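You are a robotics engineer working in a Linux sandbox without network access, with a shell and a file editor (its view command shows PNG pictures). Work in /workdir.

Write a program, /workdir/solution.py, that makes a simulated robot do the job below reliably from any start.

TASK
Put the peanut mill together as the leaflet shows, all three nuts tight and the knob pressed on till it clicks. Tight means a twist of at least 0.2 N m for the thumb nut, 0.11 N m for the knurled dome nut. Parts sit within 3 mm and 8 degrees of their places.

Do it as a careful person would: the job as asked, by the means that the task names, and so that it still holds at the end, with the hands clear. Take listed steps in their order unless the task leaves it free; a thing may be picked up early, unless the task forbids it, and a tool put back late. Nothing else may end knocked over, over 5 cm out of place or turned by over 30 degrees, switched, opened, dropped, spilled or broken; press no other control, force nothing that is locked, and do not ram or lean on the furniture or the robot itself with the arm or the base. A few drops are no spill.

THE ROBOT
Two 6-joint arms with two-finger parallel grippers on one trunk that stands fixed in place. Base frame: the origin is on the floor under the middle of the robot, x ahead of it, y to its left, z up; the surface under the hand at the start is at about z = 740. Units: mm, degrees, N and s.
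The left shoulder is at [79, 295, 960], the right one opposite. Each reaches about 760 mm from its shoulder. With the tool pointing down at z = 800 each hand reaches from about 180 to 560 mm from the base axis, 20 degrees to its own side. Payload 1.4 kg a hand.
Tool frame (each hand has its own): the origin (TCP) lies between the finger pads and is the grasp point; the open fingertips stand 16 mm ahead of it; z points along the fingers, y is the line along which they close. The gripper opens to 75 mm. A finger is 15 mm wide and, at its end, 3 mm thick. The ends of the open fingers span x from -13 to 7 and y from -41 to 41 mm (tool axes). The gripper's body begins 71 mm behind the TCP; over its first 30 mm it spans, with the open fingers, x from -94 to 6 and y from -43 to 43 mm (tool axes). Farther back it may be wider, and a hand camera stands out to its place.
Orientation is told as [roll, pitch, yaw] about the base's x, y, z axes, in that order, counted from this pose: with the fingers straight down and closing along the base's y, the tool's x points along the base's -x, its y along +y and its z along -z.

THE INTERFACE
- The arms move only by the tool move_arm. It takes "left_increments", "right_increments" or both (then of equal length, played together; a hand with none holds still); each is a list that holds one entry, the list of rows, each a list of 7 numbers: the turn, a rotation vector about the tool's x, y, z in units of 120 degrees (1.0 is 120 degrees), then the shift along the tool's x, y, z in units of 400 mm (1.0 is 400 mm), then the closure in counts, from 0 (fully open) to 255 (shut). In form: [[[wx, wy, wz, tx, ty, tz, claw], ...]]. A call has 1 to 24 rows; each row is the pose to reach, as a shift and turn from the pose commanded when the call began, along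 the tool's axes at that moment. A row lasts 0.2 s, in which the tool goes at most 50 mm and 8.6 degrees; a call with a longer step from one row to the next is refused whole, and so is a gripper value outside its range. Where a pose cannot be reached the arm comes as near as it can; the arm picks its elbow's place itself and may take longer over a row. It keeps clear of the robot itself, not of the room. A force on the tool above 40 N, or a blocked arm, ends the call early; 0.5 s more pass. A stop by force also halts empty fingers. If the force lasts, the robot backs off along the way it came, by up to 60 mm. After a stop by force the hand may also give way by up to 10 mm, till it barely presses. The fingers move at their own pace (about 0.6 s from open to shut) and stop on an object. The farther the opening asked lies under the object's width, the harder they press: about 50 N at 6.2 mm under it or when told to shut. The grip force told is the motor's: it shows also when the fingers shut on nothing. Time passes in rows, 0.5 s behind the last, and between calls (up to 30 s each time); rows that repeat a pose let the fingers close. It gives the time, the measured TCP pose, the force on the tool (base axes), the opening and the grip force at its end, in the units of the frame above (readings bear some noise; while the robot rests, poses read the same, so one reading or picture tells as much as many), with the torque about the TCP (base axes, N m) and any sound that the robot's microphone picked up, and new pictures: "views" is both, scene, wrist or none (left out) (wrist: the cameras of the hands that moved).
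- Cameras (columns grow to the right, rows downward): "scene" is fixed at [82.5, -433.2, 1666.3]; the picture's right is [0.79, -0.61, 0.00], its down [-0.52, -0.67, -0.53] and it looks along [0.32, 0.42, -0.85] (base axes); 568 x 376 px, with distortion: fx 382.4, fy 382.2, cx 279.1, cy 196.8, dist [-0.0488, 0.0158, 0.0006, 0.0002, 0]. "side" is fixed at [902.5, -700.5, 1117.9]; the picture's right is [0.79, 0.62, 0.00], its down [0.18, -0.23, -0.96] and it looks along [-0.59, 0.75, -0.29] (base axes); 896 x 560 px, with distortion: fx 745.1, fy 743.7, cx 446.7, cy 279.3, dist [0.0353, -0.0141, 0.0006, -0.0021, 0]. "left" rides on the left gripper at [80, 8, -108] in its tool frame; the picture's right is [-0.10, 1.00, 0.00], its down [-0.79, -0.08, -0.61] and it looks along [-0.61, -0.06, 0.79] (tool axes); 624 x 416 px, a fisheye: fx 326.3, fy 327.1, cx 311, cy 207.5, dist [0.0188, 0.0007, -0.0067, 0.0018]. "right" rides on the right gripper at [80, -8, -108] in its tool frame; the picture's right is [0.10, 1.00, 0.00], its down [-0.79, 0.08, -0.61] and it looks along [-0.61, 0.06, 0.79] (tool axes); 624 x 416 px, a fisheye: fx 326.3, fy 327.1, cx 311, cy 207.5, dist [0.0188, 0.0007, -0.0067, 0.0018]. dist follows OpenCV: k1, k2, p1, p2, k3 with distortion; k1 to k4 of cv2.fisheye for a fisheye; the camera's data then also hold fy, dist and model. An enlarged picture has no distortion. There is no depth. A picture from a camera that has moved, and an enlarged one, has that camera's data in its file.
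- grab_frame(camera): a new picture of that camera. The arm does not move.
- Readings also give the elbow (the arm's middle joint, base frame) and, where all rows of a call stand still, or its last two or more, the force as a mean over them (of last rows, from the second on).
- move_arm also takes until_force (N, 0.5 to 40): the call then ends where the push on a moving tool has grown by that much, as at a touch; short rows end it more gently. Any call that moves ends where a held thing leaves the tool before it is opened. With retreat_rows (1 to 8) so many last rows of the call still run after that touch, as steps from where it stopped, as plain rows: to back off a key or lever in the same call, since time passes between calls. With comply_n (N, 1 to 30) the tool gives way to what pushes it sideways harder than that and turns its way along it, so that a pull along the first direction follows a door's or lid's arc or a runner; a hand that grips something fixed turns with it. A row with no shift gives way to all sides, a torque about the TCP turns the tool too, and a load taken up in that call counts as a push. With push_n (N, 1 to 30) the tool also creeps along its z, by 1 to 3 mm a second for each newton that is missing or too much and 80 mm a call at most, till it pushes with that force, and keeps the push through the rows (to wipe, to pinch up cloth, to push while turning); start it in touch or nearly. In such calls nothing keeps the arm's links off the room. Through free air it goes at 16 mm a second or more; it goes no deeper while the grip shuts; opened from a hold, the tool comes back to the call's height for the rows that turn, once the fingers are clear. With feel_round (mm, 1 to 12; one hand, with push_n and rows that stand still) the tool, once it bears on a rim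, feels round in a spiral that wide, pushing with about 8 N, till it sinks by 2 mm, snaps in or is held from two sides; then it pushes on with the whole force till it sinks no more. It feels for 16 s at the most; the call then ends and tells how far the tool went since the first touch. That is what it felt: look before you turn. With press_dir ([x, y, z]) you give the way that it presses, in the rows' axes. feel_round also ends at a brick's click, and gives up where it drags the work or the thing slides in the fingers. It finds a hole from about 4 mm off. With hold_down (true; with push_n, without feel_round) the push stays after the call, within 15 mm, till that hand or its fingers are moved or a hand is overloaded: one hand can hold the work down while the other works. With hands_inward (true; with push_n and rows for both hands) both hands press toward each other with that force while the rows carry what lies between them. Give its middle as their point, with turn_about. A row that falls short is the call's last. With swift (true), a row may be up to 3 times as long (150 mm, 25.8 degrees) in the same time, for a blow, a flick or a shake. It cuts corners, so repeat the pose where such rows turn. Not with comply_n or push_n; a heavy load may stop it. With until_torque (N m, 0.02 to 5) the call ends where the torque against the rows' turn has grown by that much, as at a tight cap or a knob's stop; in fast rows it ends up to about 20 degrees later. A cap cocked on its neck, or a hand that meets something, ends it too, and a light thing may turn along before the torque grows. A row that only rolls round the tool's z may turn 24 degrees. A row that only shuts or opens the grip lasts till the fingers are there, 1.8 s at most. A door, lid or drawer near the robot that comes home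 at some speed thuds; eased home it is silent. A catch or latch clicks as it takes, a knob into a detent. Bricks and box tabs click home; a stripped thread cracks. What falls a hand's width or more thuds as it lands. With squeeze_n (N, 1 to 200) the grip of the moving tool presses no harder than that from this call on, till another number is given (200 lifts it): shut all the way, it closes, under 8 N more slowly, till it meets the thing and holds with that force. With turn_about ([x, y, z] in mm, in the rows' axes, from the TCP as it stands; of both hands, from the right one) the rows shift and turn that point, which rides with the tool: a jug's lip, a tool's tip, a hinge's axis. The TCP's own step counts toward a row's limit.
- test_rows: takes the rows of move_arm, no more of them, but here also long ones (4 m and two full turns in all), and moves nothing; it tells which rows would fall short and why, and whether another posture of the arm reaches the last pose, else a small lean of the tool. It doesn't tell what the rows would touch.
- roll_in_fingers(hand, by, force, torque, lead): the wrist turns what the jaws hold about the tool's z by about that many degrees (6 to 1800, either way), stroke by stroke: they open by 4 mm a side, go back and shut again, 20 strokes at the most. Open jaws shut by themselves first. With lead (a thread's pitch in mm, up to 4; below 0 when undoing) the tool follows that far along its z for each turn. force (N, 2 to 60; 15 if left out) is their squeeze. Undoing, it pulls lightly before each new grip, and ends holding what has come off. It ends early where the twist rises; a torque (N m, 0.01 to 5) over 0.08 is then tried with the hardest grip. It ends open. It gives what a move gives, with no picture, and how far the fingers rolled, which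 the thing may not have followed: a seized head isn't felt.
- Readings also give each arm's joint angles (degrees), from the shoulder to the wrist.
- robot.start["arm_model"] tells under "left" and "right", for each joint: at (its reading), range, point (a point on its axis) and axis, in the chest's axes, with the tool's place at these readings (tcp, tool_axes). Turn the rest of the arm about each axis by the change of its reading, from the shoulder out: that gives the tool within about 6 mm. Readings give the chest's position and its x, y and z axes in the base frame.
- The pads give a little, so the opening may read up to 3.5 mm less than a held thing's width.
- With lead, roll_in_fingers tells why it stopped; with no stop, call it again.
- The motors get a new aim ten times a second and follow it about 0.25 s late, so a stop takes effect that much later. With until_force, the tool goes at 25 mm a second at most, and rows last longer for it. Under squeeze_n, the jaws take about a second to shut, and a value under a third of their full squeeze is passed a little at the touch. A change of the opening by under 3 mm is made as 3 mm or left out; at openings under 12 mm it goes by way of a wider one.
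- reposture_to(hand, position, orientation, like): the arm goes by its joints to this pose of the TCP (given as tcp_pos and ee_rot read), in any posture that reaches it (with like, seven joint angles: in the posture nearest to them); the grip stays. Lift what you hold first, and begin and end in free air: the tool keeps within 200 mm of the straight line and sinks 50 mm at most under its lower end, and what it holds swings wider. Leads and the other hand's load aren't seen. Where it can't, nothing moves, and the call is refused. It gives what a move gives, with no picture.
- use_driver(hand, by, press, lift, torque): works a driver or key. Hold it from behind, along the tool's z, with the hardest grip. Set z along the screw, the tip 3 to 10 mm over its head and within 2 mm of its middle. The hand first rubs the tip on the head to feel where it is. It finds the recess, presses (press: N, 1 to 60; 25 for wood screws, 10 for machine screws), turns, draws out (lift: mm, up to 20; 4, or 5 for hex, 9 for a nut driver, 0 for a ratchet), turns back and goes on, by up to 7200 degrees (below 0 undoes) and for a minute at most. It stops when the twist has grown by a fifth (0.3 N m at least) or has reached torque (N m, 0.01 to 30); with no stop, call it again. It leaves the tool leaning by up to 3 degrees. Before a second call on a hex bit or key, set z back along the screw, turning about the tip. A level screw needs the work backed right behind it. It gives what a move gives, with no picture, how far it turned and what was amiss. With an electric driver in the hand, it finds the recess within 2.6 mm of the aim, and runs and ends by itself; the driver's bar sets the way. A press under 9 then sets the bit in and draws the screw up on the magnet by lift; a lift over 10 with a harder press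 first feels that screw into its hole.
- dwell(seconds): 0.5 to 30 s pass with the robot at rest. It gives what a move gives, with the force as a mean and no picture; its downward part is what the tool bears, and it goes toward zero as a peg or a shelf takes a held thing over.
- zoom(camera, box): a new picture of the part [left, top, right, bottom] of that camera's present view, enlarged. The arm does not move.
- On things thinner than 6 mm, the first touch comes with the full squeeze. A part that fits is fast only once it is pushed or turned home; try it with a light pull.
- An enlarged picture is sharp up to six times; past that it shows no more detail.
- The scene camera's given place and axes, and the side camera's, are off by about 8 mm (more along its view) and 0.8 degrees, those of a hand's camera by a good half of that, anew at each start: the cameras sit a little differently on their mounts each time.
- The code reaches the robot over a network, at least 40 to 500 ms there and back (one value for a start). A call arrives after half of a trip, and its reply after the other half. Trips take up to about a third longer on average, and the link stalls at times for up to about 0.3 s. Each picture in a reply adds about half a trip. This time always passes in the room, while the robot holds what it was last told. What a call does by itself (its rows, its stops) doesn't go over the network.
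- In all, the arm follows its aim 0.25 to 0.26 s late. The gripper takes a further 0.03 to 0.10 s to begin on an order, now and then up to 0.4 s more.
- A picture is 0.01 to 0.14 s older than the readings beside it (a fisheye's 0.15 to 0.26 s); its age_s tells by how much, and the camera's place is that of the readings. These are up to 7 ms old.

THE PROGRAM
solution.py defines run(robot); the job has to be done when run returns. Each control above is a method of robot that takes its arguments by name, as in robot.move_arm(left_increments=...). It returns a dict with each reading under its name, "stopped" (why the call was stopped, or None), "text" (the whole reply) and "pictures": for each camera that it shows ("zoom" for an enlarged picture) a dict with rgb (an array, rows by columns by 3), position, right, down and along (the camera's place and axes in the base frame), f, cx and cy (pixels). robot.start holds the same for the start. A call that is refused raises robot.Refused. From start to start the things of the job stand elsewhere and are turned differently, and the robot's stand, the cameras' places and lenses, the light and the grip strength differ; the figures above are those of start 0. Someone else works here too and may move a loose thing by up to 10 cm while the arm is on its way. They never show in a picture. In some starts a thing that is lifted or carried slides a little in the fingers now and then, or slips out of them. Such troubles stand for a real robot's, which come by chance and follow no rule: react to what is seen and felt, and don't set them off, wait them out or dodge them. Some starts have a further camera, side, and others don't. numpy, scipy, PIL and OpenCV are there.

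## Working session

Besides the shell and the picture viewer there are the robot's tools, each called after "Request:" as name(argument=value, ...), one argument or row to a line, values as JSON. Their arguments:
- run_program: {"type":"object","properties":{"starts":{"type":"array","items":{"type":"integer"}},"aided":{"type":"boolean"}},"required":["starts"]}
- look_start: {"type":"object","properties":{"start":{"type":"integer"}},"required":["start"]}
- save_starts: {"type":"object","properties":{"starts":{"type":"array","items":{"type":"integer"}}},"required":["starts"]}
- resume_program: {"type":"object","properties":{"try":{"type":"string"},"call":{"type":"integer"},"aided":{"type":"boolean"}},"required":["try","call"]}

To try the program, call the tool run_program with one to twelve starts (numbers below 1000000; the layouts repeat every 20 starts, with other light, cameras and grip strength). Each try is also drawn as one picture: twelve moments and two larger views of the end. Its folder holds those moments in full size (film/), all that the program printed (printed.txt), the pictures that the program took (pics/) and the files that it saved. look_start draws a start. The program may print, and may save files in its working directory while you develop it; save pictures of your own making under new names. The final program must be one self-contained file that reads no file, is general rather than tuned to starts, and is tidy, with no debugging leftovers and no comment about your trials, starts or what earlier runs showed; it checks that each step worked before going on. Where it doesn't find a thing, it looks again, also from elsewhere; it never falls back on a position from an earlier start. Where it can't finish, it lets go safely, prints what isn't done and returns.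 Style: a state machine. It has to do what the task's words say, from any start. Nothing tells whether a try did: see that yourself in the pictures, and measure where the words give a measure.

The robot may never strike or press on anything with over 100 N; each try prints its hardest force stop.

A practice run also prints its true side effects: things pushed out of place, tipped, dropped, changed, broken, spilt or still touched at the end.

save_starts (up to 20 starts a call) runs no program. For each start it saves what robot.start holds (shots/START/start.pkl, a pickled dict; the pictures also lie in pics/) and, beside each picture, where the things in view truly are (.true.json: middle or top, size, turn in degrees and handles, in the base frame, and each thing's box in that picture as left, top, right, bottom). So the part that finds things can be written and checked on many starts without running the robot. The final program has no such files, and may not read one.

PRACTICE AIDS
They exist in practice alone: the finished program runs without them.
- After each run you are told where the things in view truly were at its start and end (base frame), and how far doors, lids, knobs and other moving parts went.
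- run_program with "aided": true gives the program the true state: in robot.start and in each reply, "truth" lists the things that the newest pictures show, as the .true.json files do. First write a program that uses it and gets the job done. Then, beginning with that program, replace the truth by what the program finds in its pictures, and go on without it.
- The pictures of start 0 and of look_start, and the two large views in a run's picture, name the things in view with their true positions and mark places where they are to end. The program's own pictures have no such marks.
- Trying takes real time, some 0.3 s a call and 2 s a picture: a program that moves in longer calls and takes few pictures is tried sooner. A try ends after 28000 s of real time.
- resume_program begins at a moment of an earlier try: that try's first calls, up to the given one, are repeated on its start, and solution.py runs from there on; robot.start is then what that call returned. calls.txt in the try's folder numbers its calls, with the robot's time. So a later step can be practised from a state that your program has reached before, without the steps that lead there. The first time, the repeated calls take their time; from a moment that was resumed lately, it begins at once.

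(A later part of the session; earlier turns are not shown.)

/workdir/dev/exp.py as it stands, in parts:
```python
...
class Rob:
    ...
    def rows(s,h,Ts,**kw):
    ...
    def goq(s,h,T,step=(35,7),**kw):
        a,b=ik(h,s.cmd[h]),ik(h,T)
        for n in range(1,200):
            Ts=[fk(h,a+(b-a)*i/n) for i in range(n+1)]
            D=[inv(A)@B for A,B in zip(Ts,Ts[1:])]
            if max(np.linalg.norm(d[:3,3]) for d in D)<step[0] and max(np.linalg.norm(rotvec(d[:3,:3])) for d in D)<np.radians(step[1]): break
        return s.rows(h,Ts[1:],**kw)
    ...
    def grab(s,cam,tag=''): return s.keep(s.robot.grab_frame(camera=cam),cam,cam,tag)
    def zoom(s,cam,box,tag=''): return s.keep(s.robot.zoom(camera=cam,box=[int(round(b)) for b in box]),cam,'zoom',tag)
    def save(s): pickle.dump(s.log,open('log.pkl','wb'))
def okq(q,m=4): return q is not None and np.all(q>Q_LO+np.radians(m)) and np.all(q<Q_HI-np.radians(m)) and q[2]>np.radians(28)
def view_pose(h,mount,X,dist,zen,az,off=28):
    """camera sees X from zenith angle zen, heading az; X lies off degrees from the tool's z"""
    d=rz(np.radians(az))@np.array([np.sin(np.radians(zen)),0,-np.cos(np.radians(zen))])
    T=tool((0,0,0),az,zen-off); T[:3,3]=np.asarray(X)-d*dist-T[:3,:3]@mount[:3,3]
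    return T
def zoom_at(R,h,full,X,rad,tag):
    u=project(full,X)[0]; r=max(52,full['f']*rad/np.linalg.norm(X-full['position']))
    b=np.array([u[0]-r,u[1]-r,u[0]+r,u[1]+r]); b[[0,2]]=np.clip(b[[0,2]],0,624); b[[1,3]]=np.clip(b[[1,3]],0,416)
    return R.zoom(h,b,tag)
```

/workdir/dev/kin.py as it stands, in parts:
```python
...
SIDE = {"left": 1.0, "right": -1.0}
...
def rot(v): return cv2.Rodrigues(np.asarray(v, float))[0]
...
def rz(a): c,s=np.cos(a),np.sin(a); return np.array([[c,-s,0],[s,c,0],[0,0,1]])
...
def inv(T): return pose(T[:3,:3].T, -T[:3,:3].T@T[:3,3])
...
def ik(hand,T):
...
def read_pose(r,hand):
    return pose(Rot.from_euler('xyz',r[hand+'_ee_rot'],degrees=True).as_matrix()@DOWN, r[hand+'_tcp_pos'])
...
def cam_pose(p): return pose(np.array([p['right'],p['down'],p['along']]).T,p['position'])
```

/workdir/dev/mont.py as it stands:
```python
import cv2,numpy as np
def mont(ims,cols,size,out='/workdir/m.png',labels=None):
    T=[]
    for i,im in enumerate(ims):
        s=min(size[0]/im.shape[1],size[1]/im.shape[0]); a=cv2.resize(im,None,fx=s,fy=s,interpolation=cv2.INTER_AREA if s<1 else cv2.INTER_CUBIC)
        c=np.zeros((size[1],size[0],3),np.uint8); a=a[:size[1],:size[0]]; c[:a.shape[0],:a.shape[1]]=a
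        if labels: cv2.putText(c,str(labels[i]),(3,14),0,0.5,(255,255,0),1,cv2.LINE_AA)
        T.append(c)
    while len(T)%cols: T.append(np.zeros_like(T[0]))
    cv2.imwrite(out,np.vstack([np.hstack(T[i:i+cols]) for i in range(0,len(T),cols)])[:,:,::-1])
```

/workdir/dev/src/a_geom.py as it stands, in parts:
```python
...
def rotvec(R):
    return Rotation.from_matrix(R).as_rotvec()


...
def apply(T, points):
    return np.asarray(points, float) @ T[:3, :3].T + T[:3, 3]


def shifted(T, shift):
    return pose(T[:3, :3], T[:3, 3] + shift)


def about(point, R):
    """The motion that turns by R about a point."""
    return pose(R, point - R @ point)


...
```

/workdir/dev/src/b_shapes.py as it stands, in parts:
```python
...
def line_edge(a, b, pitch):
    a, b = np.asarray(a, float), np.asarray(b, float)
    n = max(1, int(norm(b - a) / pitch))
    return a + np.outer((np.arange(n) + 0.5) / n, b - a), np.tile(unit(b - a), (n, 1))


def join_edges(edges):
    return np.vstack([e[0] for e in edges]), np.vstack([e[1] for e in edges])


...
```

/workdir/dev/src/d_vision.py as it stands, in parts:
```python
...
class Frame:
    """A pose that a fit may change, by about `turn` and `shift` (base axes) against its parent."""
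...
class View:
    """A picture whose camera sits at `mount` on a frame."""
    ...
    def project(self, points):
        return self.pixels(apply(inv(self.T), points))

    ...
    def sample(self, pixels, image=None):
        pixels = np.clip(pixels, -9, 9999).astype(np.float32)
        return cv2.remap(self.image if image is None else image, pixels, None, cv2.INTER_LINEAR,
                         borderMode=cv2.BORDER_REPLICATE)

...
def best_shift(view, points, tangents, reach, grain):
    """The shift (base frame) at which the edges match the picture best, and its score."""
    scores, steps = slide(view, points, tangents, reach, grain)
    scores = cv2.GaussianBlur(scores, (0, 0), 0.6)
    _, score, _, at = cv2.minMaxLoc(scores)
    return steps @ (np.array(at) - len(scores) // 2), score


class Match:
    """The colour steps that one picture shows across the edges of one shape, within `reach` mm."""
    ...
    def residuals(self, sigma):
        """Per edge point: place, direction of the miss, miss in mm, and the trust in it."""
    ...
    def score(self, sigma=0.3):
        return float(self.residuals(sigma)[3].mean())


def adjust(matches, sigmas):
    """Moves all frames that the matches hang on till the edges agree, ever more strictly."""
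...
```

View /workdir/m.png

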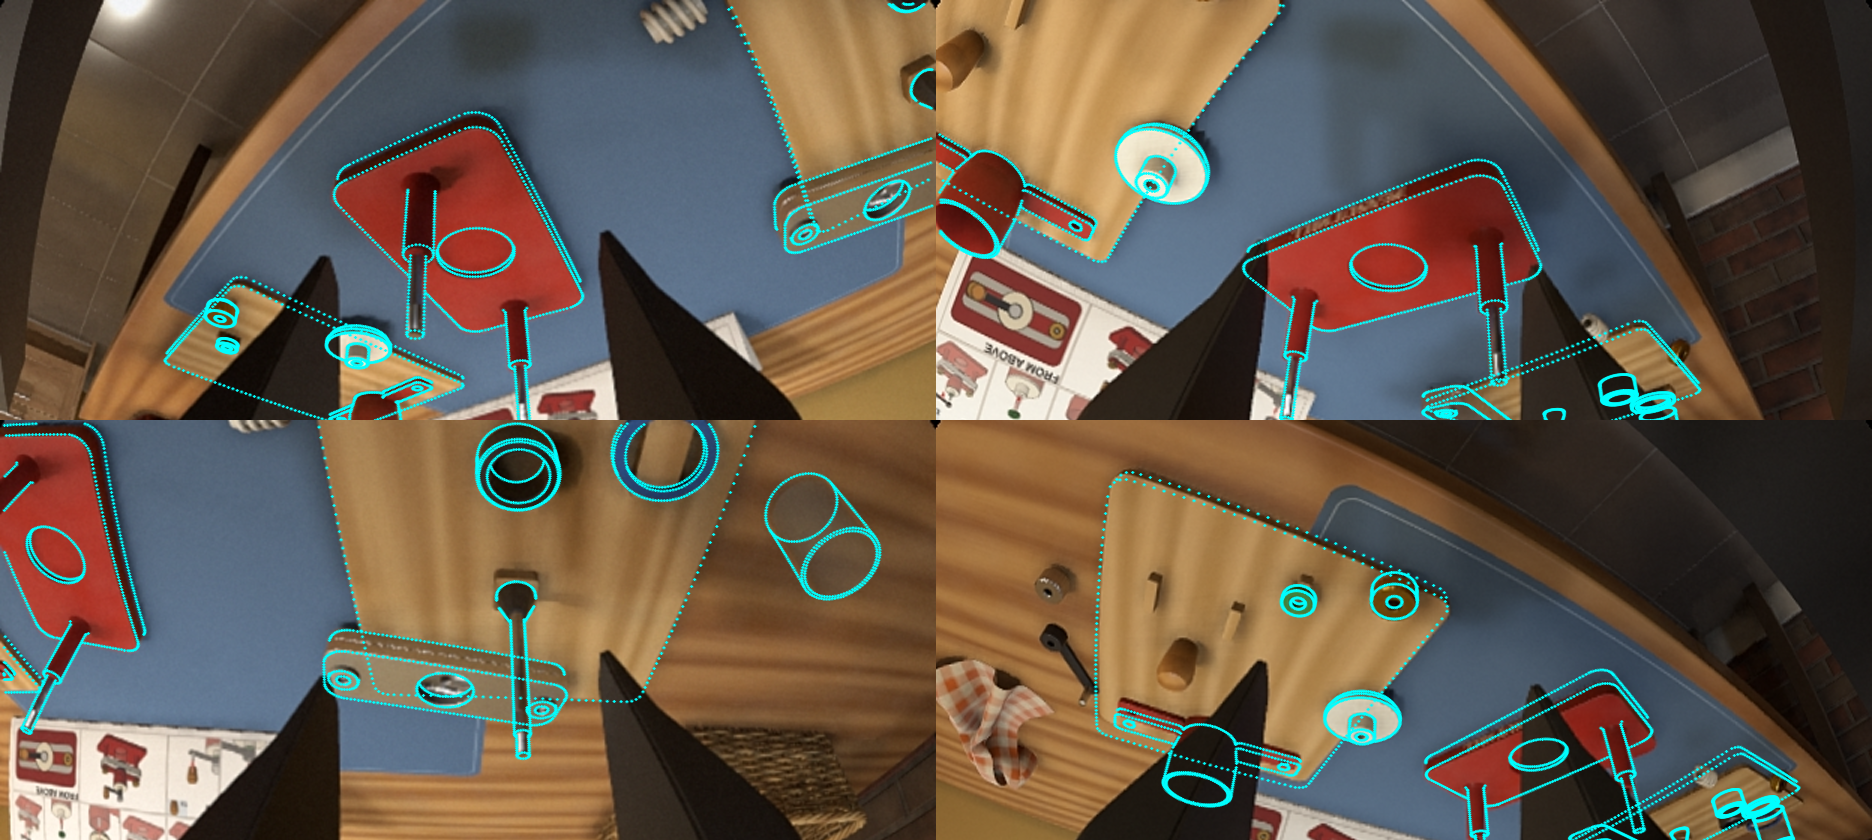

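View /workdir/m2.png

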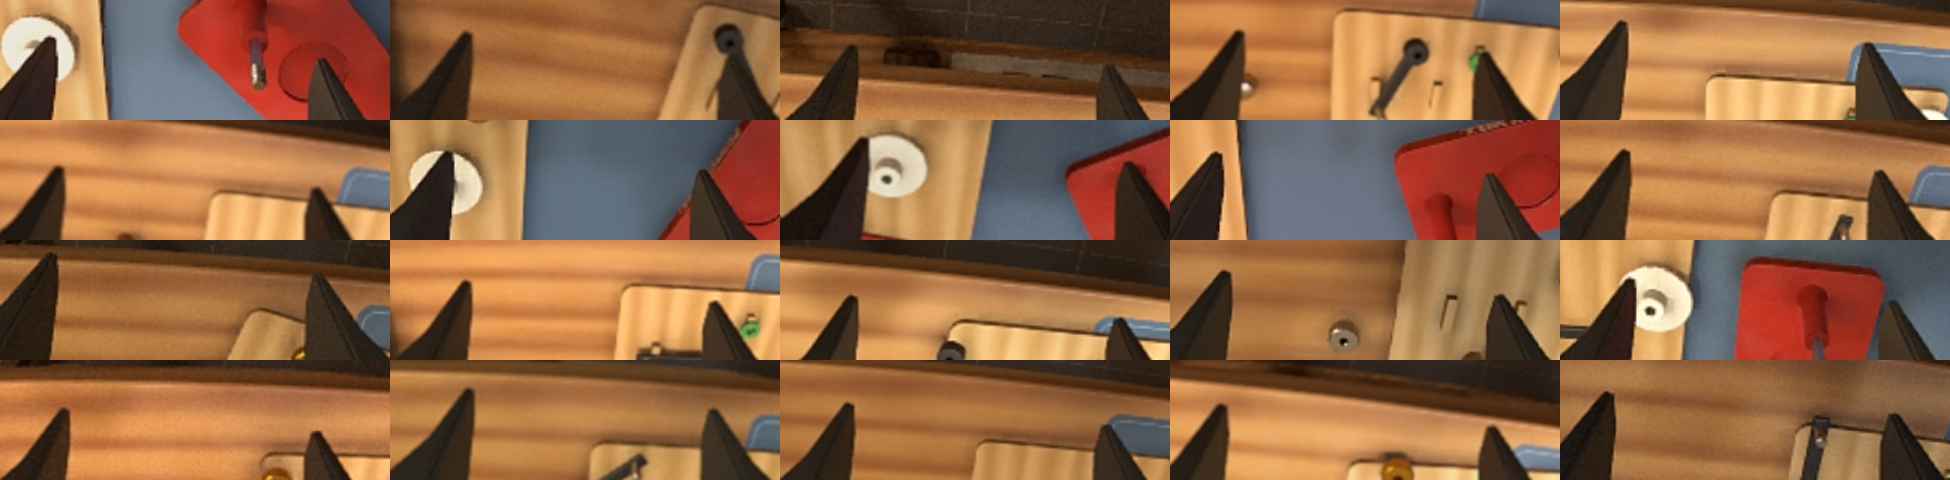

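```bash
cd /workdir/dev; cat > t4.py <<'E'
from lib import *
L=pickle.load(open('/workdir/runs/006_start13/log.pkl','rb'))
P=[p for p in L if p['kind']=='pic' and p['tag']=='grip']
def corr(h,T):
    q=kin.ik(h,T); A=rz(q[0])
    w={'left':[-0.9,3.0,2.8],'right':[0.9,3.1,0.4]}[h]
    return shifted(about(T[:3,3],rot(A@np.array(w)*DEG)),[0,0,-7]-T[:3,0]*(10 if h=='left' else 5))
ims=[]
for p,y,(x0,x1,z0,z1),k in ((P[7],-3,(-130,130,-190,30),3.6),(P[8],-3,(-70,30,-60,25),9.3)):
    Tl=kin.read_pose(p['r'],'left'); Tr=kin.read_pose(p['r'],'right')
    Tl=corr('left',Tl)@Tl; v=View(p,Frame(corr('right',Tr)@kin.cam_pose(p)))
    X,Z=np.meshgrid(np.arange(x0,x1,1/k),np.arange(z0,z1,1/k))
    im=v.sample(v.project(apply(Tl,np.stack([X,0*X+y,Z],-1))),v.rgb); im=(255*(im/255)**0.55).astype(np.uint8)
    st=20 if k<5 else 10
    for x in range(-200,200,st):
        for z in range(-200,200,st): cv2.circle(im,(int((x-x0)*k),int((z-z0)*k)),2,(0,255,255),-1)
        cv2.putText(im,str(x),(int((x-x0)*k),12),0,0.4,(255,255,0)); cv2.putText(im,str(x),(0,int((x-z0)*k)),0,0.4,(255,255,0))
    ims.append(im)
P=[p for p in L if p['kind']=='pic' and p['tag']=='own']
ims+= [(255*(P[i]['rgb']/255)**0.5).astype(np.uint8) for i in (3,5)]
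mont(ims,2,(930,790))
E
python3 t4.py
```

```text
(no output)
```

View /workdir/m.png

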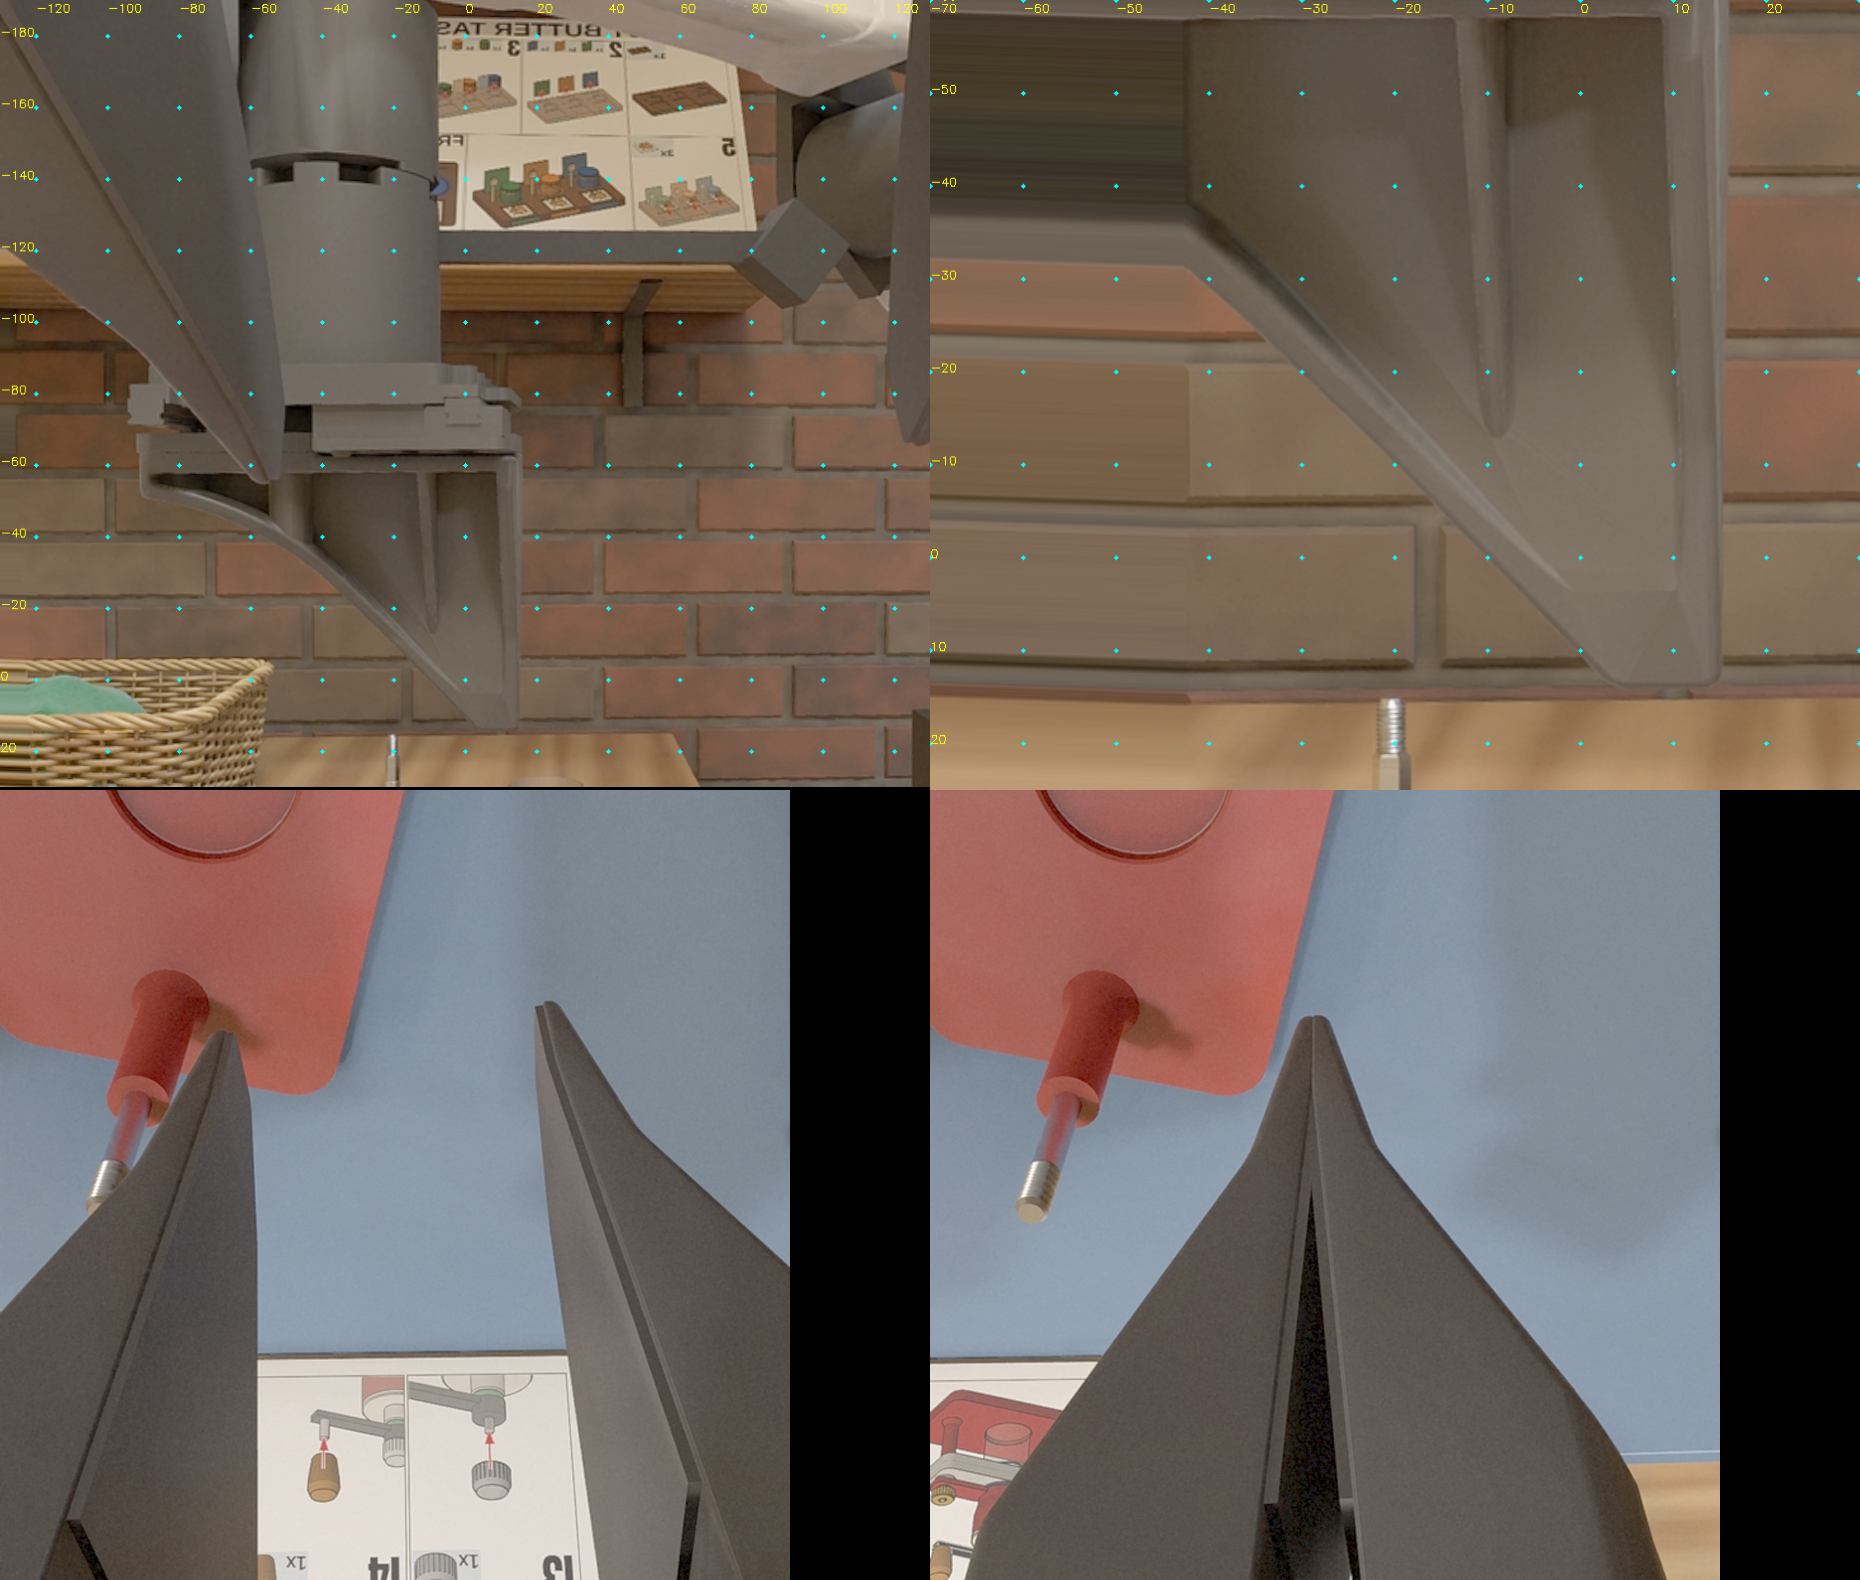

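```bash
cd /workdir/dev; cat > t5.py <<'E'
from lib import *
from scipy.optimize import least_squares
L=pickle.load(open('/workdir/runs/006_start13/log.pkl','rb'))
sets=[('left',[p for p in L if p['kind']=='pic' and p['tag']=='own' and 'dist' not in p])]
for s in (0,2,3,7,10,14):
    L=pickle.load(open(f'/workdir/runs/007_start{s}/log.pkl','rb'))
    for h in ('left','right'):
        P=[p for p in L if p['kind']=='pic' and p['cam']==h and 'dist' not in p]
        sets.append((h,[P[4],P[5],P[6],P[7],P[8]]))
x0=np.array([2.5,6.3,-6,25,-4,0,-40,2.0,7,7,0.0])
def edges(x,g):
    E=[]
    for s in (-1,1):
        for a,b,n in (((6.5,0.3,15.7),(6.5,1.8,15.7),6),((7,x[0],14),(x[8],x[1],x[2]),20),((x[8],x[1],x[2]),(x[9],x[3],-42),30),((-6,x[5],14),(-14,x[10],6),8),((-14,x[10],6),(-44,x[7],-24),25)):
            a,b=(np.array([p[0],s*(g+p[1]),p[2]]) for p in (a,b)); E.append(line_edge(a,b,norm(b-a)/(n+.5)))
    return join_edges(E)
tool=Frame(np.eye(4)); cams=[]; V=[]
for h,P in sets:
    F=Frame(inv(kin.read_pose(P[0]['r'],h))@kin.cam_pose(P[0]),0.3*DEG,4); F.T0=F.T.copy(); cams.append(F)
    vs=[(View(p,F),p['r'][h+'_opening']/2) for p in P]; V.append(vs)
    v,g=vs[0]; d,sc=best_shift(v,*edges(x0,g),10,0.5); F.T=shifted(F.T,-d); F.moved[3:]=-d
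x=x0.copy()
for it,(reach,sg) in enumerate([(3,1.5),(2,.8),(1.5,.5),(1,.3),(1,.2),(1,.15),(1,.15),(1,.15),(1,.15)]):
    A=[]
    for vs in V:
        M=[Match(v,tool,*edges(x,g),reach,weight=3) for v,g in vs]; adjust(M,[sg]*3); A+=[(m,g) for m,(v,g) in zip(M,vs)]
    J=[];r=[]
    for m,g in A:
        W,N,miss,tr=m.residuals(sg); J.append(np.array([((edges(x+e*0.01,g)[0]-W)*N).sum(1)/0.01 for e in np.eye(len(x))]).T*tr[:,None]); r.append(miss*tr)
    J=np.vstack(J); r=np.concatenate(r); x=x+np.linalg.solve(J.T@J+np.eye(len(x))*0.3,J.T@r-0.3*(x-x0))
print(x, np.sqrt(np.mean(r**2)))
for (h,P),F,vs in zip(sets,cams,V): print(h,F.T[:3,3]-F.T0[:3,3],rotvec(F.T[:3,:3]@F.T0[:3,:3].T)/DEG,[round(m.score(0.15),2) for m,g in A if m.view.frame is F])
ims=[]
for v,g in V[0]+V[2][:1]:
    im=(255*(v.rgb/255)**0.5).astype(np.uint8)
    for u in v.project(edges(x,g)[0]): cv2.circle(im,(int(u[0]*16),int(u[1]*16)),20,(0,255,255),-1,cv2.LINE_AA,4)
    ims.append(im[100:450])
mont(ims[:3],3,(624,350))
E
python3 t5.py
```

```text
[  2.75   8.61  -9.43  25.24  -4.     0.02 -40.     2.4    5.09   7.06   0.04] 0.04215461151007065
left [-5.98 -0.48  5.91] [ 0.02 -0.12 -0.27] [0.27, 0.3, 0.39]
left [ 5.43 -2.42  3.75] [-0.28 -0.28  0.1 ] [0.54, 0.16, 0.2, 0.17, 0.18]
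right [ 1.52  1.26 -2.6 ] [ 0.31  0.3  -0.53] [0.4, 0.11, 0.18, 0.12, 0.18]
left [ 4.77  4.24 -4.4 ] [-0.15 -0.63  0.22] [0.58, 0.2, 0.25, 0.2, 0.26]
right [ 3.46 -1.74  0.75] [-0.48 -0.24  0.29] [0.56, 0.2, 0.18, 0.21, 0.18]
left [ 5.45 -1.07 -2.93] [ 0.2  -0.61 -0.05] [0.58, 0.19, 0.26, 0.2, 0.24]
right [ 4.54  0.76 -7.17] [-0.06 -0.46 -0.21] [0.58, 0.22, 0.2, 0.22, 0.2]
left [ 3.38  3.83 -3.64] [ 0.17 -0.77 -0.22] [0.57, 0.2, 0.26, 0.2, 0.25]
right [-4.48 -4.87  0.88] [ 0.07 -0.35  0.07] [0.53, 0.25, 0.21, 0.24, 0.21]
left [-1.15 -1.83  2.68] [ 0.34  0.04 -0.02] [0.55, 0.21, 0.23, 0.2, 0.24]
right [-6.72  4.29 -0.77] [-0.35 -0.53  0.11] [0.54, 0.25, 0.21, 0.26, 0.21]
left [ 3.76 -2.5   4.67] [ 0.5  -0.38 -0.01] [0.53, 0.18, 0.22, 0.18, 0.21]
right [ 1.07 -1.98  2.14] [-0.24 -0.36 -0.16] [0.55, 0.22, 0.18, 0.21, 0.17]
```

View /workdir/m.png

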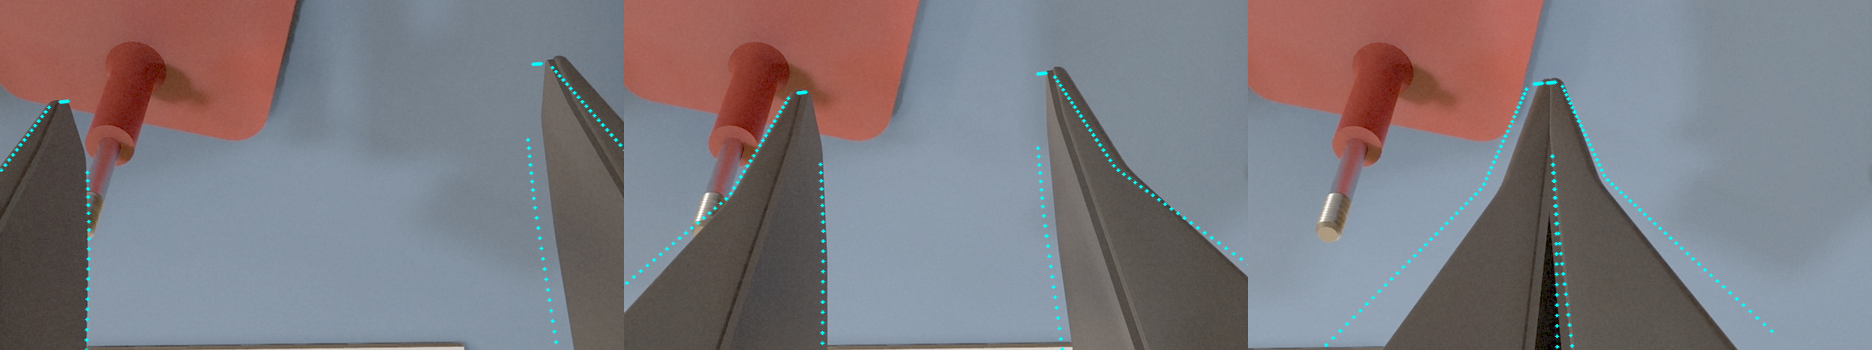

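```bash
cd /workdir/dev; python3 - <<'E'
s=open('t5.py').read()
s=s.replace("x0=np.array([2.5,6.3,-6,25,-4,0,-40,2.0,7,7,0.0])","x0=np.array([2.7,6.6,-13,23,-4,0,-40,2.0,7,7,0.0])")
s=s.replace("v,g=vs[0]; d,sc=best_shift(v,*edges(x0,g),10,0.5); F.T=shifted(F.T,-d); F.moved[3:]=-d",
"v,g=vs[0]; Pp,tt=edges(x0,g); sc,d=max(((sc,d+F.T[:3,2]*k) for k in range(-24,25,2) for d,sc in [best_shift(v,Pp+F.T[:3,2]*k,tt,10,0.5)]),key=lambda a:a[0]); F.T=shifted(F.T,-d); F.pivot=F.T[:3,3].copy()")
s=s.replace("print(h,F.T[:3,3]-F.T0[:3,3],","print(h,(F.T[:3,3]-F.T0[:3,3])@F.T[:3,:3],")
open('t5.py','w').write(s)
E
python3 t5.py
```

```text
[  2.3    6.98 -11.43  20.58  -4.    -0.27 -40.     2.05   6.94   6.32  -0.27] 0.03933142759170919
left [-0.65 -3.44 15.4 ] [-0.08 -1.68  0.23] [0.44, 0.5, 0.6]
left [-3.62 -5.74  0.96] [-0.52 -0.08 -0.02] [0.55, 0.16, 0.24, 0.17, 0.23]
right [ 4.89 -0.95  6.93] [0.41 0.22 0.14] [0.51, 0.26, 0.19, 0.26, 0.19]
left [ 2.58 -0.46 -5.52] [-0.56 -0.33  0.04] [0.6, 0.22, 0.3, 0.22, 0.29]
right [-0.54 -2.93 -0.44] [-0.2  -0.13  0.45] [0.56, 0.25, 0.19, 0.24, 0.19]
left [-2.13 -1.49 -4.41] [-0.02 -0.29 -0.15] [0.6, 0.22, 0.28, 0.22, 0.27]
right [ 1.74  2.13 -7.25] [ 0.15 -0.03 -0.12] [0.61, 0.3, 0.23, 0.3, 0.23]
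left [ 2.27  0.05 -4.04] [-0.24 -0.55 -0.42] [0.59, 0.23, 0.3, 0.24, 0.3]
right [-4.06  3.16  4.16] [ 0.5  -0.15  0.25] [0.53, 0.31, 0.24, 0.31, 0.24]
left [-1.94 -0.59  4.12] [ 0.26  0.05 -0.07] [0.55, 0.22, 0.28, 0.21, 0.27]
right [4.35 6.69 4.87] [-0.08 -0.26  0.24] [0.54, 0.33, 0.26, 0.33, 0.27]
left [-3.04 -5.    2.68] [ 0.4  -0.14 -0.05] [0.54, 0.19, 0.24, 0.19, 0.24]
right [-0.99 -2.49  2.1 ] [ 0.01 -0.47  0.01] [0.55, 0.26, 0.19, 0.26, 0.2]
```

View /workdir/m.png

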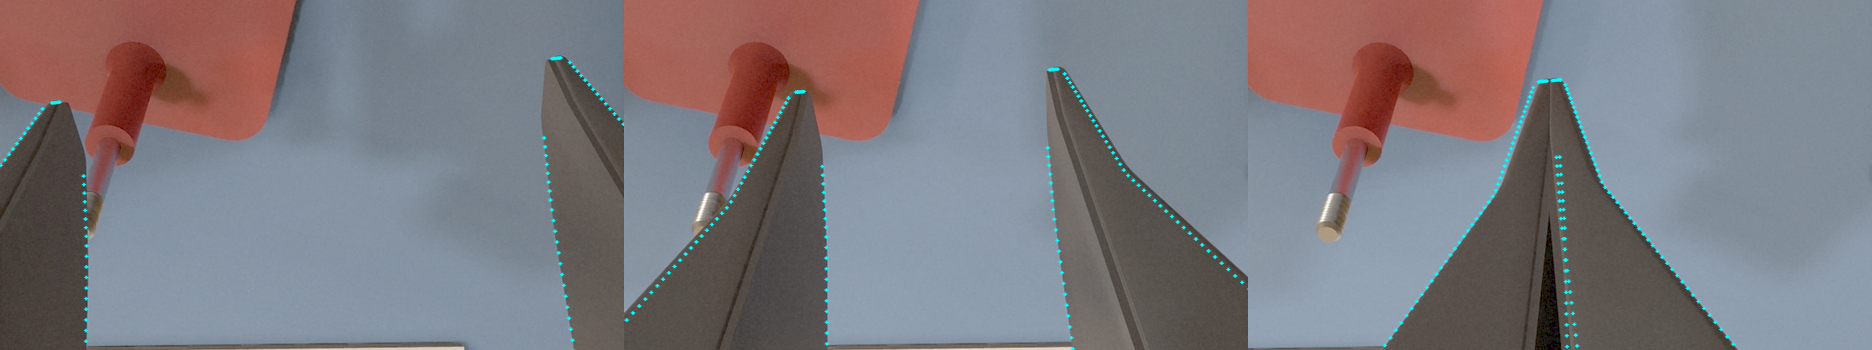

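```bash
cd /workdir; cat > solution.py <<'E'
import sys; sys.path.insert(0,'/workdir/dev')
from exp import *
def run(robot):
    R=Rob(robot); t0=time.time()
    mount={h:inv(read_pose(R.r,h))@cam_pose(R.r['pictures'][h]) for h in SIDE}
    f=R.grab('scene','scene')
    for y in (-380,0,320):
        u=project(f,[[x,y+d,750] for x in (290,760) for d in (-230,230)])
        R.zoom('scene',np.clip([*u.min(0),*u.max(0)],0,[568,376]*2),'scene')
    rng=np.random.default_rng(int(robot.start['truth'][0]['centre'][0]))
    for h in SIDE:
        s=SIDE[h]
        for x,y,z,yaw,t in ((350,370,970,8,8),(470,350,990,0,24),(470,170,990,0,24),(350,190,970,-8,8)):
            R.goq(h,tool((x,s*y-(50 if s<0 else 0),z),s*yaw,t)); R.r=robot.dwell(seconds=0.5)
            R.grab(h,'survey'); R.zoom(h,[90,0,330,215],'survey'); R.zoom(h,[294,0,534,215],'survey')
        R.goq(h,tool((470,s*80-40,930),-s*30,15))
        for claw in (0,80,160,225):
            R.claw[h]=claw; R.rows(h,[R.cmd[h]]*3); R.zoom(h,[162,130,462,300],'fingers')
        R.claw[h]=0
        for t in robot.start['truth']:
            X=np.array(t['centre'])
            if 'board' in t['name'] or 'leaf' in t['name'] or ((X[1]+40)*SIDE[h]<0 and t['name']!='mill stand'): continue
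            az0=np.degrees(np.arctan2(X[1]-300*SIDE[h],X[0]-60))
            for k in range(7 if t['name']=='mill stand' else 1):
                for n in range(300):
                    T=view_pose(h,mount[h],X,rng.uniform(190,300),rng.uniform(30,68),az0+rng.uniform(-1,1)*(70 if t['name']=='mill stand' else 30),24)
                    C=T@mount[h]
                    if T[2,3]>905 and C[2,3]>925 and C[0,3]>200 and okq(ik(h,T)): break
                else: continue
                R.goq(h,T); R.r=robot.dwell(seconds=0.5)
                f=R.grab(h,t['name']); zoom_at(R,h,f,X,max(t['size'])*0.55+22,t['name'])
        R.goq(h,tool((330,s*380,960),0,5))
    R.save()
E
```

```text
(no output)
```

Request:
run_program(
  starts=[5,8,9,12,16,19],
  aided=true,
)

```text
start 5: the program ran to its end; ended at 120 s after 168 calls; force stops 0; side effects: none; picture: runs/008_start5/film.png
truly, at the start (base frame, mm): mill stand middle [578.0, -9.0, 798.0], turned -4.0 degrees; catch cup middle [551.0, 422.0, 767.0], turned -158.0 degrees; mill deck middle [681.0, 219.0, 761.0], turned -67.0 degrees; burr ring middle [567.0, 159.0, 757.0], turned -111.0 degrees; burr shaft middle [580.0, 270.0, 809.0], turned -90.0 degrees; feed auger middle [529.0, 254.0, 764.0], turned 106.0 degrees; seal ring middle [475.0, 337.0, 760.0], turned -90.0 degrees; mill hopper middle [657.0, -325.0, 774.0], turned -90.0 degrees; hopper lid middle [565.0, -265.0, 761.0], turned -90.0 degrees; crank spacer middle [455.0, -305.0, 760.0], turned -90.0 degrees; mill crank middle [563.0, -487.0, 751.0], turned -58.0 degrees; thumb nut middle [454.0, 224.0, 756.0], turned 58.0 degrees; thumb nut middle [440.0, -207.0, 751.0], turned 13.0 degrees; knurled dome nut middle [573.0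, -361.0, 758.0], turned -180.0 degrees; crank knob middle [493.0, -513.0, 759.0], turned 8.0 degrees; crank board middle [560.0, -325.0, 749.0], turned -90.0 degrees
truly, at the end (base frame, mm): mill stand middle [578.0, -9.0, 798.0], turned -4.0 degrees; catch cup middle [551.0, 422.0, 767.0], turned -158.0 degrees; mill deck middle [681.0, 219.0, 761.0], turned -67.0 degrees; burr ring middle [567.0, 159.0, 757.0], turned -111.0 degrees; burr shaft middle [580.0, 270.0, 809.0], turned -90.0 degrees; feed auger middle [529.0, 254.0, 764.0], turned 106.0 degrees; seal ring middle [475.0, 337.0, 760.0], turned -90.0 degrees; mill hopper middle [657.0, -325.0, 774.0], turned -90.0 degrees; hopper lid middle [565.0, -265.0, 761.0], turned -90.0 degrees; crank spacer middle [455.0, -305.0, 760.0], turned -90.0 degrees; mill crank middle [563.0, -487.0, 751.0], turned -58.0 degrees; thumb nut middle [454.0, 224.0, 756.0], turned 58.0 degrees; thumb nut middle [440.0, -207.0, 751.0], turned 13.0 degrees; knurled dome nut middle [573.0, -361.0, 758.0], turned -180.0 degrees; crank knob middle [493.0, -513.0, 759.0], turned 8.0 degrees; crank board middle [560.0, -325.0, 749.0], turned -90.0 degrees

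start 8: the program ran to its end; ended at 182 s after 176 calls; force stops 0; side effects: none; picture: runs/008_start8/film.png
truly, at the start (base frame, mm): mill stand middle [483.0, -91.0, 798.0], turned -65.0 degrees; catch cup middle [592.0, 338.0, 767.0], turned -120.0 degrees; mill deck middle [610.0, 175.0, 761.0], turned -90.0 degrees; burr ring middle [359.0, 241.0, 756.0], turned -13.0 degrees; burr shaft middle [530.0, 170.0, 809.0], turned -90.0 degrees; feed auger middle [377.0, 173.0, 764.0], turned -37.0 degrees; seal ring middle [425.0, 237.0, 760.0], turned -90.0 degrees; mill hopper middle [617.0, -422.0, 774.0], turned -87.0 degrees; hopper lid middle [407.0, -317.0, 759.0], turned 98.0 degrees; crank spacer middle [414.0, -413.0, 760.0], turned -87.0 degrees; mill crank middle [464.0, -517.0, 760.0], turned -174.0 degrees; thumb nut middle [454.0, 101.0, 756.0], turned -44.0 degrees; thumb nut middle [371.0, -458.0, 750.0], turned -141.0 degrees; knurled dome nut middle [560.0, -532.0, 758.0], turned 163.0 degrees; crank knob middle [463.0, -582.0, 759.0], turned -9.0 degrees; burr board middle [510.0, 175.0, 749.0], turned -90.0 degrees
truly, at the end (base frame, mm): mill stand middle [483.0, -91.0, 798.0], turned -65.0 degrees; catch cup middle [592.0, 338.0, 767.0], turned -120.0 degrees; mill deck middle [610.0, 175.0, 761.0], turned -90.0 degrees; burr ring middle [359.0, 241.0, 756.0], turned -13.0 degrees; burr shaft middle [530.0, 170.0, 809.0], turned -90.0 degrees; feed auger middle [377.0, 173.0, 764.0], turned -37.0 degrees; seal ring middle [425.0, 237.0, 760.0], turned -90.0 degrees; mill hopper middle [617.0, -422.0, 774.0], turned -87.0 degrees; hopper lid middle [407.0, -317.0, 759.0], turned 98.0 degrees; crank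 spacer middle [414.0, -413.0, 760.0], turned -87.0 degrees; mill crank middle [464.0, -517.0, 760.0], turned -174.0 degrees; thumb nut middle [454.0, 101.0, 756.0], turned -44.0 degrees; thumb nut middle [371.0, -458.0, 750.0], turned -141.0 degrees; knurled dome nut middle [560.0, -532.0, 758.0], turned 163.0 degrees; crank knob middle [463.0, -582.0, 759.0], turned -9.0 degrees; crank board middle [520.0, -427.0, 749.0], turned -87.0 degrees

start 9: the program ran to its end; ended at 182 s after 172 calls; force stops 0; side effects: none; picture: runs/008_start9/film.png
truly, at the start (base frame, mm): mill stand middle [573.0, -28.0, 798.0], turned 46.0 degrees; catch cup middle [572.0, 402.0, 772.0], turned 44.0 degrees; mill deck middle [660.0, 275.0, 761.0], turned -90.0 degrees; burr ring middle [478.0, 241.0, 759.0], turned 140.0 degrees; burr shaft middle [580.0, 270.0, 809.0], turned -90.0 degrees; feed auger middle [424.0, 225.0, 764.0], turned -92.0 degrees; seal ring middle [475.0, 337.0, 760.0], turned -90.0 degrees; mill hopper middle [690.0, -350.0, 774.0], turned -51.0 degrees; hopper lid middle [565.0, -265.0, 761.0], turned -90.0 degrees; crank spacer middle [455.0, -305.0, 760.0], turned -90.0 degrees; mill crank middle [479.0, -374.0, 760.0], turned 173.0 degrees; thumb nut middle [523.0, 187.0, 756.0], turned -179.0 degrees; thumb nut middle [560.0, -205.0, 750.0], turned -87.0 degrees; knurled dome nut middle [517.0, -494.0, 749.0], turned -101.0 degrees; crank knob middle [575.0, -340.0, 768.0], turned -90.0 degrees; crank board middle [560.0, -325.0, 749.0], turned -90.0 degrees
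truly, at the end (base frame, mm): mill stand middle [573.0, -28.0, 798.0], turned 46.0 degrees; catch cup middle [572.0, 402.0, 772.0], turned 44.0 degrees; mill deck middle [660.0, 275.0, 761.0], turned -90.0 degrees; burr ring middle [478.0, 241.0, 759.0], turned 140.0 degrees; burr shaft middle [580.0, 270.0, 809.0], turned -90.0 degrees; feed auger middle [424.0, 225.0, 764.0], turned -92.0 degrees; seal ring middle [475.0, 337.0, 760.0], turned -90.0 degrees; mill hopper middle [690.0, -350.0, 774.0], turned -51.0 degrees; hopper lid middle [565.0, -265.0, 761.0], turned -90.0 degrees; crank spacer middle [455.0, -305.0, 760.0], turned -90.0 degrees; mill crank middle [479.0, -374.0, 760.0], turned 173.0 degrees; thumb nut middle [523.0, 187.0, 756.0], turned -179.0 degrees; thumb nut middle [560.0, -205.0, 750.0], turned -87.0 degrees; knurled dome nut middle [517.0, -494.0, 749.0], turned -101.0 degrees; crank knob middle [575.0, -340.0, 768.0], turned -90.0 degrees; crank board middle [560.0, -325.0, 749.0], turned -90.0 degrees

start 12: the program ran to its end; ended at 124 s after 168 calls; force stops 0; side effects: none; picture: runs/008_start12/film.png
truly, at the start (base frame, mm): mill stand middle [618.0, 27.0, 798.0], turned 84.0 degrees; catch cup middle [520.0, 431.0, 767.0], turned 120.0 degrees; mill deck middle [705.0, 300.0, 760.0], turned 73.0 degrees; burr ring middle [503.0, 203.0, 759.0], turned 19.0 degrees; burr shaft middle [580.0, 270.0, 809.0], turned -90.0 degrees; feed auger middle [572.0, 225.0, 764.0], turned 142.0 degrees; seal ring middle [475.0, 337.0, 760.0], turned -90.0 degrees; mill hopper middle [681.0, -360.0, 774.0], turned -151.0 degrees; hopper lid middle [550.0, -234.0, 761.0], turned -99.0 degrees; crank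 spacer middle [431.0, -305.0, 760.0], turned -90.0 degrees; mill crank middle [453.0, -417.0, 765.0], turned 27.0 degrees; thumb nut middle [433.0, 206.0, 756.0], turned -178.0 degrees; thumb nut middle [413.0, -207.0, 752.0], turned -179.0 degrees; knurled dome nut middle [649.0, -491.0, 749.0], turned 81.0 degrees; crank knob middle [487.0, -357.0, 768.0], turned 87.0 degrees; crank board middle [536.0, -325.0, 749.0], turned -90.0 degrees
truly, at the end (base frame, mm): mill stand middle [618.0, 27.0, 798.0], turned 84.0 degrees; catch cup middle [520.0, 431.0, 767.0], turned 120.0 degrees; mill deck middle [705.0, 300.0, 760.0], turned 73.0 degrees; burr ring middle [503.0, 203.0, 759.0], turned 19.0 degrees; burr shaft middle [580.0, 270.0, 809.0], turned -90.0 degrees; feed auger middle [572.0, 225.0, 764.0], turned 142.0 degrees; seal ring middle [475.0, 337.0, 760.0], turned -90.0 degrees; mill hopper middle [681.0, -360.0, 774.0], turned -151.0 degrees; hopper lid middle [550.0, -234.0, 761.0], turned -99.0 degrees; crank spacer middle [431.0, -305.0, 760.0], turned -90.0 degrees; mill crank middle [453.0, -417.0, 765.0], turned 27.0 degrees; thumb nut middle [433.0, 206.0, 756.0], turned -178.0 degrees; thumb nut middle [413.0, -207.0, 752.0], turned -179.0 degrees; knurled dome nut middle [649.0, -491.0, 749.0], turned 81.0 degrees; crank knob middle [487.0, -357.0, 768.0], turned 87.0 degrees; crank board middle [536.0, -325.0, 749.0], turned -90.0 degrees

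start 16: the program ran to its end; ended at 166 s after 172 calls; force stops 0; side effects: none; picture: runs/008_start16/film.png
truly, at the start (base frame, mm): mill stand middle [607.0, 11.0, 798.0], turned -30.0 degrees; catch cup middle [448.0, 437.0, 767.0], turned -97.0 degrees; mill deck middle [654.0, 221.0, 761.0], turned 103.0 degrees; burr ring middle [561.0, 185.0, 759.0], turned 117.0 degrees; burr shaft middle [580.0, 270.0, 809.0], turned -90.0 degrees; feed auger middle [434.0, 233.0, 764.0], turned -160.0 degrees; seal ring middle [475.0, 337.0, 760.0], turned -90.0 degrees; mill hopper middle [704.0, -371.0, 773.0], turned -95.0 degrees; hopper lid middle [521.0, -297.0, 761.0], turned -92.0 degrees; crank spacer middle [450.0, -320.0, 760.0], turned -90.0 degrees; mill crank middle [456.0, -436.0, 760.0], turned 135.0 degrees; thumb nut middle [479.0, 232.0, 756.0], turned 145.0 degrees; thumb nut middle [447.0, -242.0, 756.0], turned 137.0 degrees; knurled dome nut middle [589.0, -383.0, 758.0], turned 43.0 degrees; crank knob middle [533.0, -512.0, 759.0], turned 66.0 degrees; crank board middle [555.0, -340.0, 749.0], turned -90.0 degrees
truly, at the end (base frame, mm): mill stand middle [607.0, 11.0, 798.0], turned -30.0 degrees; catch cup middle [448.0, 437.0, 767.0], turned -97.0 degrees; mill deck middle [654.0, 221.0, 761.0], turned 103.0 degrees; burr ring middle [561.0, 185.0, 759.0], turned 117.0 degrees; burr shaft middle [580.0, 270.0, 809.0], turned -90.0 degrees; feed auger middle [434.0, 233.0, 764.0], turned -160.0 degrees; seal ring middle [475.0, 337.0, 760.0], turned -90.0 degrees; mill hopper middle [704.0, -371.0, 773.0], turned -95.0 degrees; hopper lid middle [521.0, -297.0, 761.0], turned -92.0 degrees; crank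 spacer middle [450.0, -320.0, 760.0], turned -90.0 degrees; mill crank middle [456.0, -436.0, 760.0], turned 135.0 degrees; thumb nut middle [479.0, 232.0, 756.0], turned 145.0 degrees; thumb nut middle [447.0, -242.0, 756.0], turned 137.0 degrees; knurled dome nut middle [589.0, -383.0, 758.0], turned 43.0 degrees; crank knob middle [533.0, -512.0, 759.0], turned 66.0 degrees; crank board middle [555.0, -340.0, 749.0], turned -90.0 degrees

start 19: the program ran to its end; ended at 169 s after 172 calls; force stops 0; side effects: none; picture: runs/008_start19/film.png
truly, at the start (base frame, mm): mill stand middle [549.0, -51.0, 798.0], turned -19.0 degrees; catch cup middle [487.0, 447.0, 767.0], turned 133.0 degrees; mill deck middle [613.0, 247.0, 761.0], turned -76.0 degrees; burr ring middle [500.0, 184.0, 759.0], turned -112.0 degrees; burr shaft middle [525.0, 268.0, 809.0], turned -91.0 degrees; feed auger middle [347.0, 256.0, 750.0], turned 92.0 degrees; seal ring middle [421.0, 337.0, 760.0], turned -91.0 degrees; mill hopper middle [656.0, -358.0, 774.0], turned -111.0 degrees; hopper lid middle [458.0, -211.0, 760.0], turned -90.0 degrees; crank spacer middle [405.0, -305.0, 760.0], turned -90.0 degrees; mill crank middle [404.0, -419.0, 760.0], turned 180.0 degrees; thumb nut middle [442.0, 217.0, 756.0], turned -64.0 degrees; thumb nut middle [377.0, -206.0, 751.0], turned 70.0 degrees; knurled dome nut middle [539.0, -479.0, 749.0], turned -41.0 degrees; crank knob middle [558.0, -378.0, 768.0], turned -117.0 degrees; burr board middle [505.0, 274.0, 749.0], turned -91.0 degrees
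truly, at the end (base frame, mm): mill stand middle [549.0, -51.0, 798.0], turned -19.0 degrees; catch cup middle [487.0, 447.0, 767.0], turned 133.0 degrees; mill deck middle [613.0, 247.0, 761.0], turned -76.0 degrees; burr ring middle [500.0, 184.0, 759.0], turned -112.0 degrees; burr shaft middle [525.0, 268.0, 809.0], turned -91.0 degrees; feed auger middle [347.0, 256.0, 750.0], turned 92.0 degrees; seal ring middle [421.0, 337.0, 760.0], turned -91.0 degrees; mill hopper middle [656.0, -358.0, 774.0], turned -111.0 degrees; hopper lid middle [458.0, -211.0, 760.0], turned -90.0 degrees; crank spacer middle [405.0, -305.0, 760.0], turned -90.0 degrees; mill crank middle [404.0, -419.0, 760.0], turned 180.0 degrees; thumb nut middle [442.0, 217.0, 756.0], turned -64.0 degrees; thumb nut middle [377.0, -206.0, 751.0], turned 70.0 degrees; knurled dome nut middle [539.0, -479.0, 749.0], turned -41.0 degrees; crank knob middle [558.0, -378.0, 768.0], turned -117.0 degrees; crank board middle [510.0, -325.0, 749.0], turned -90.0 degrees
```

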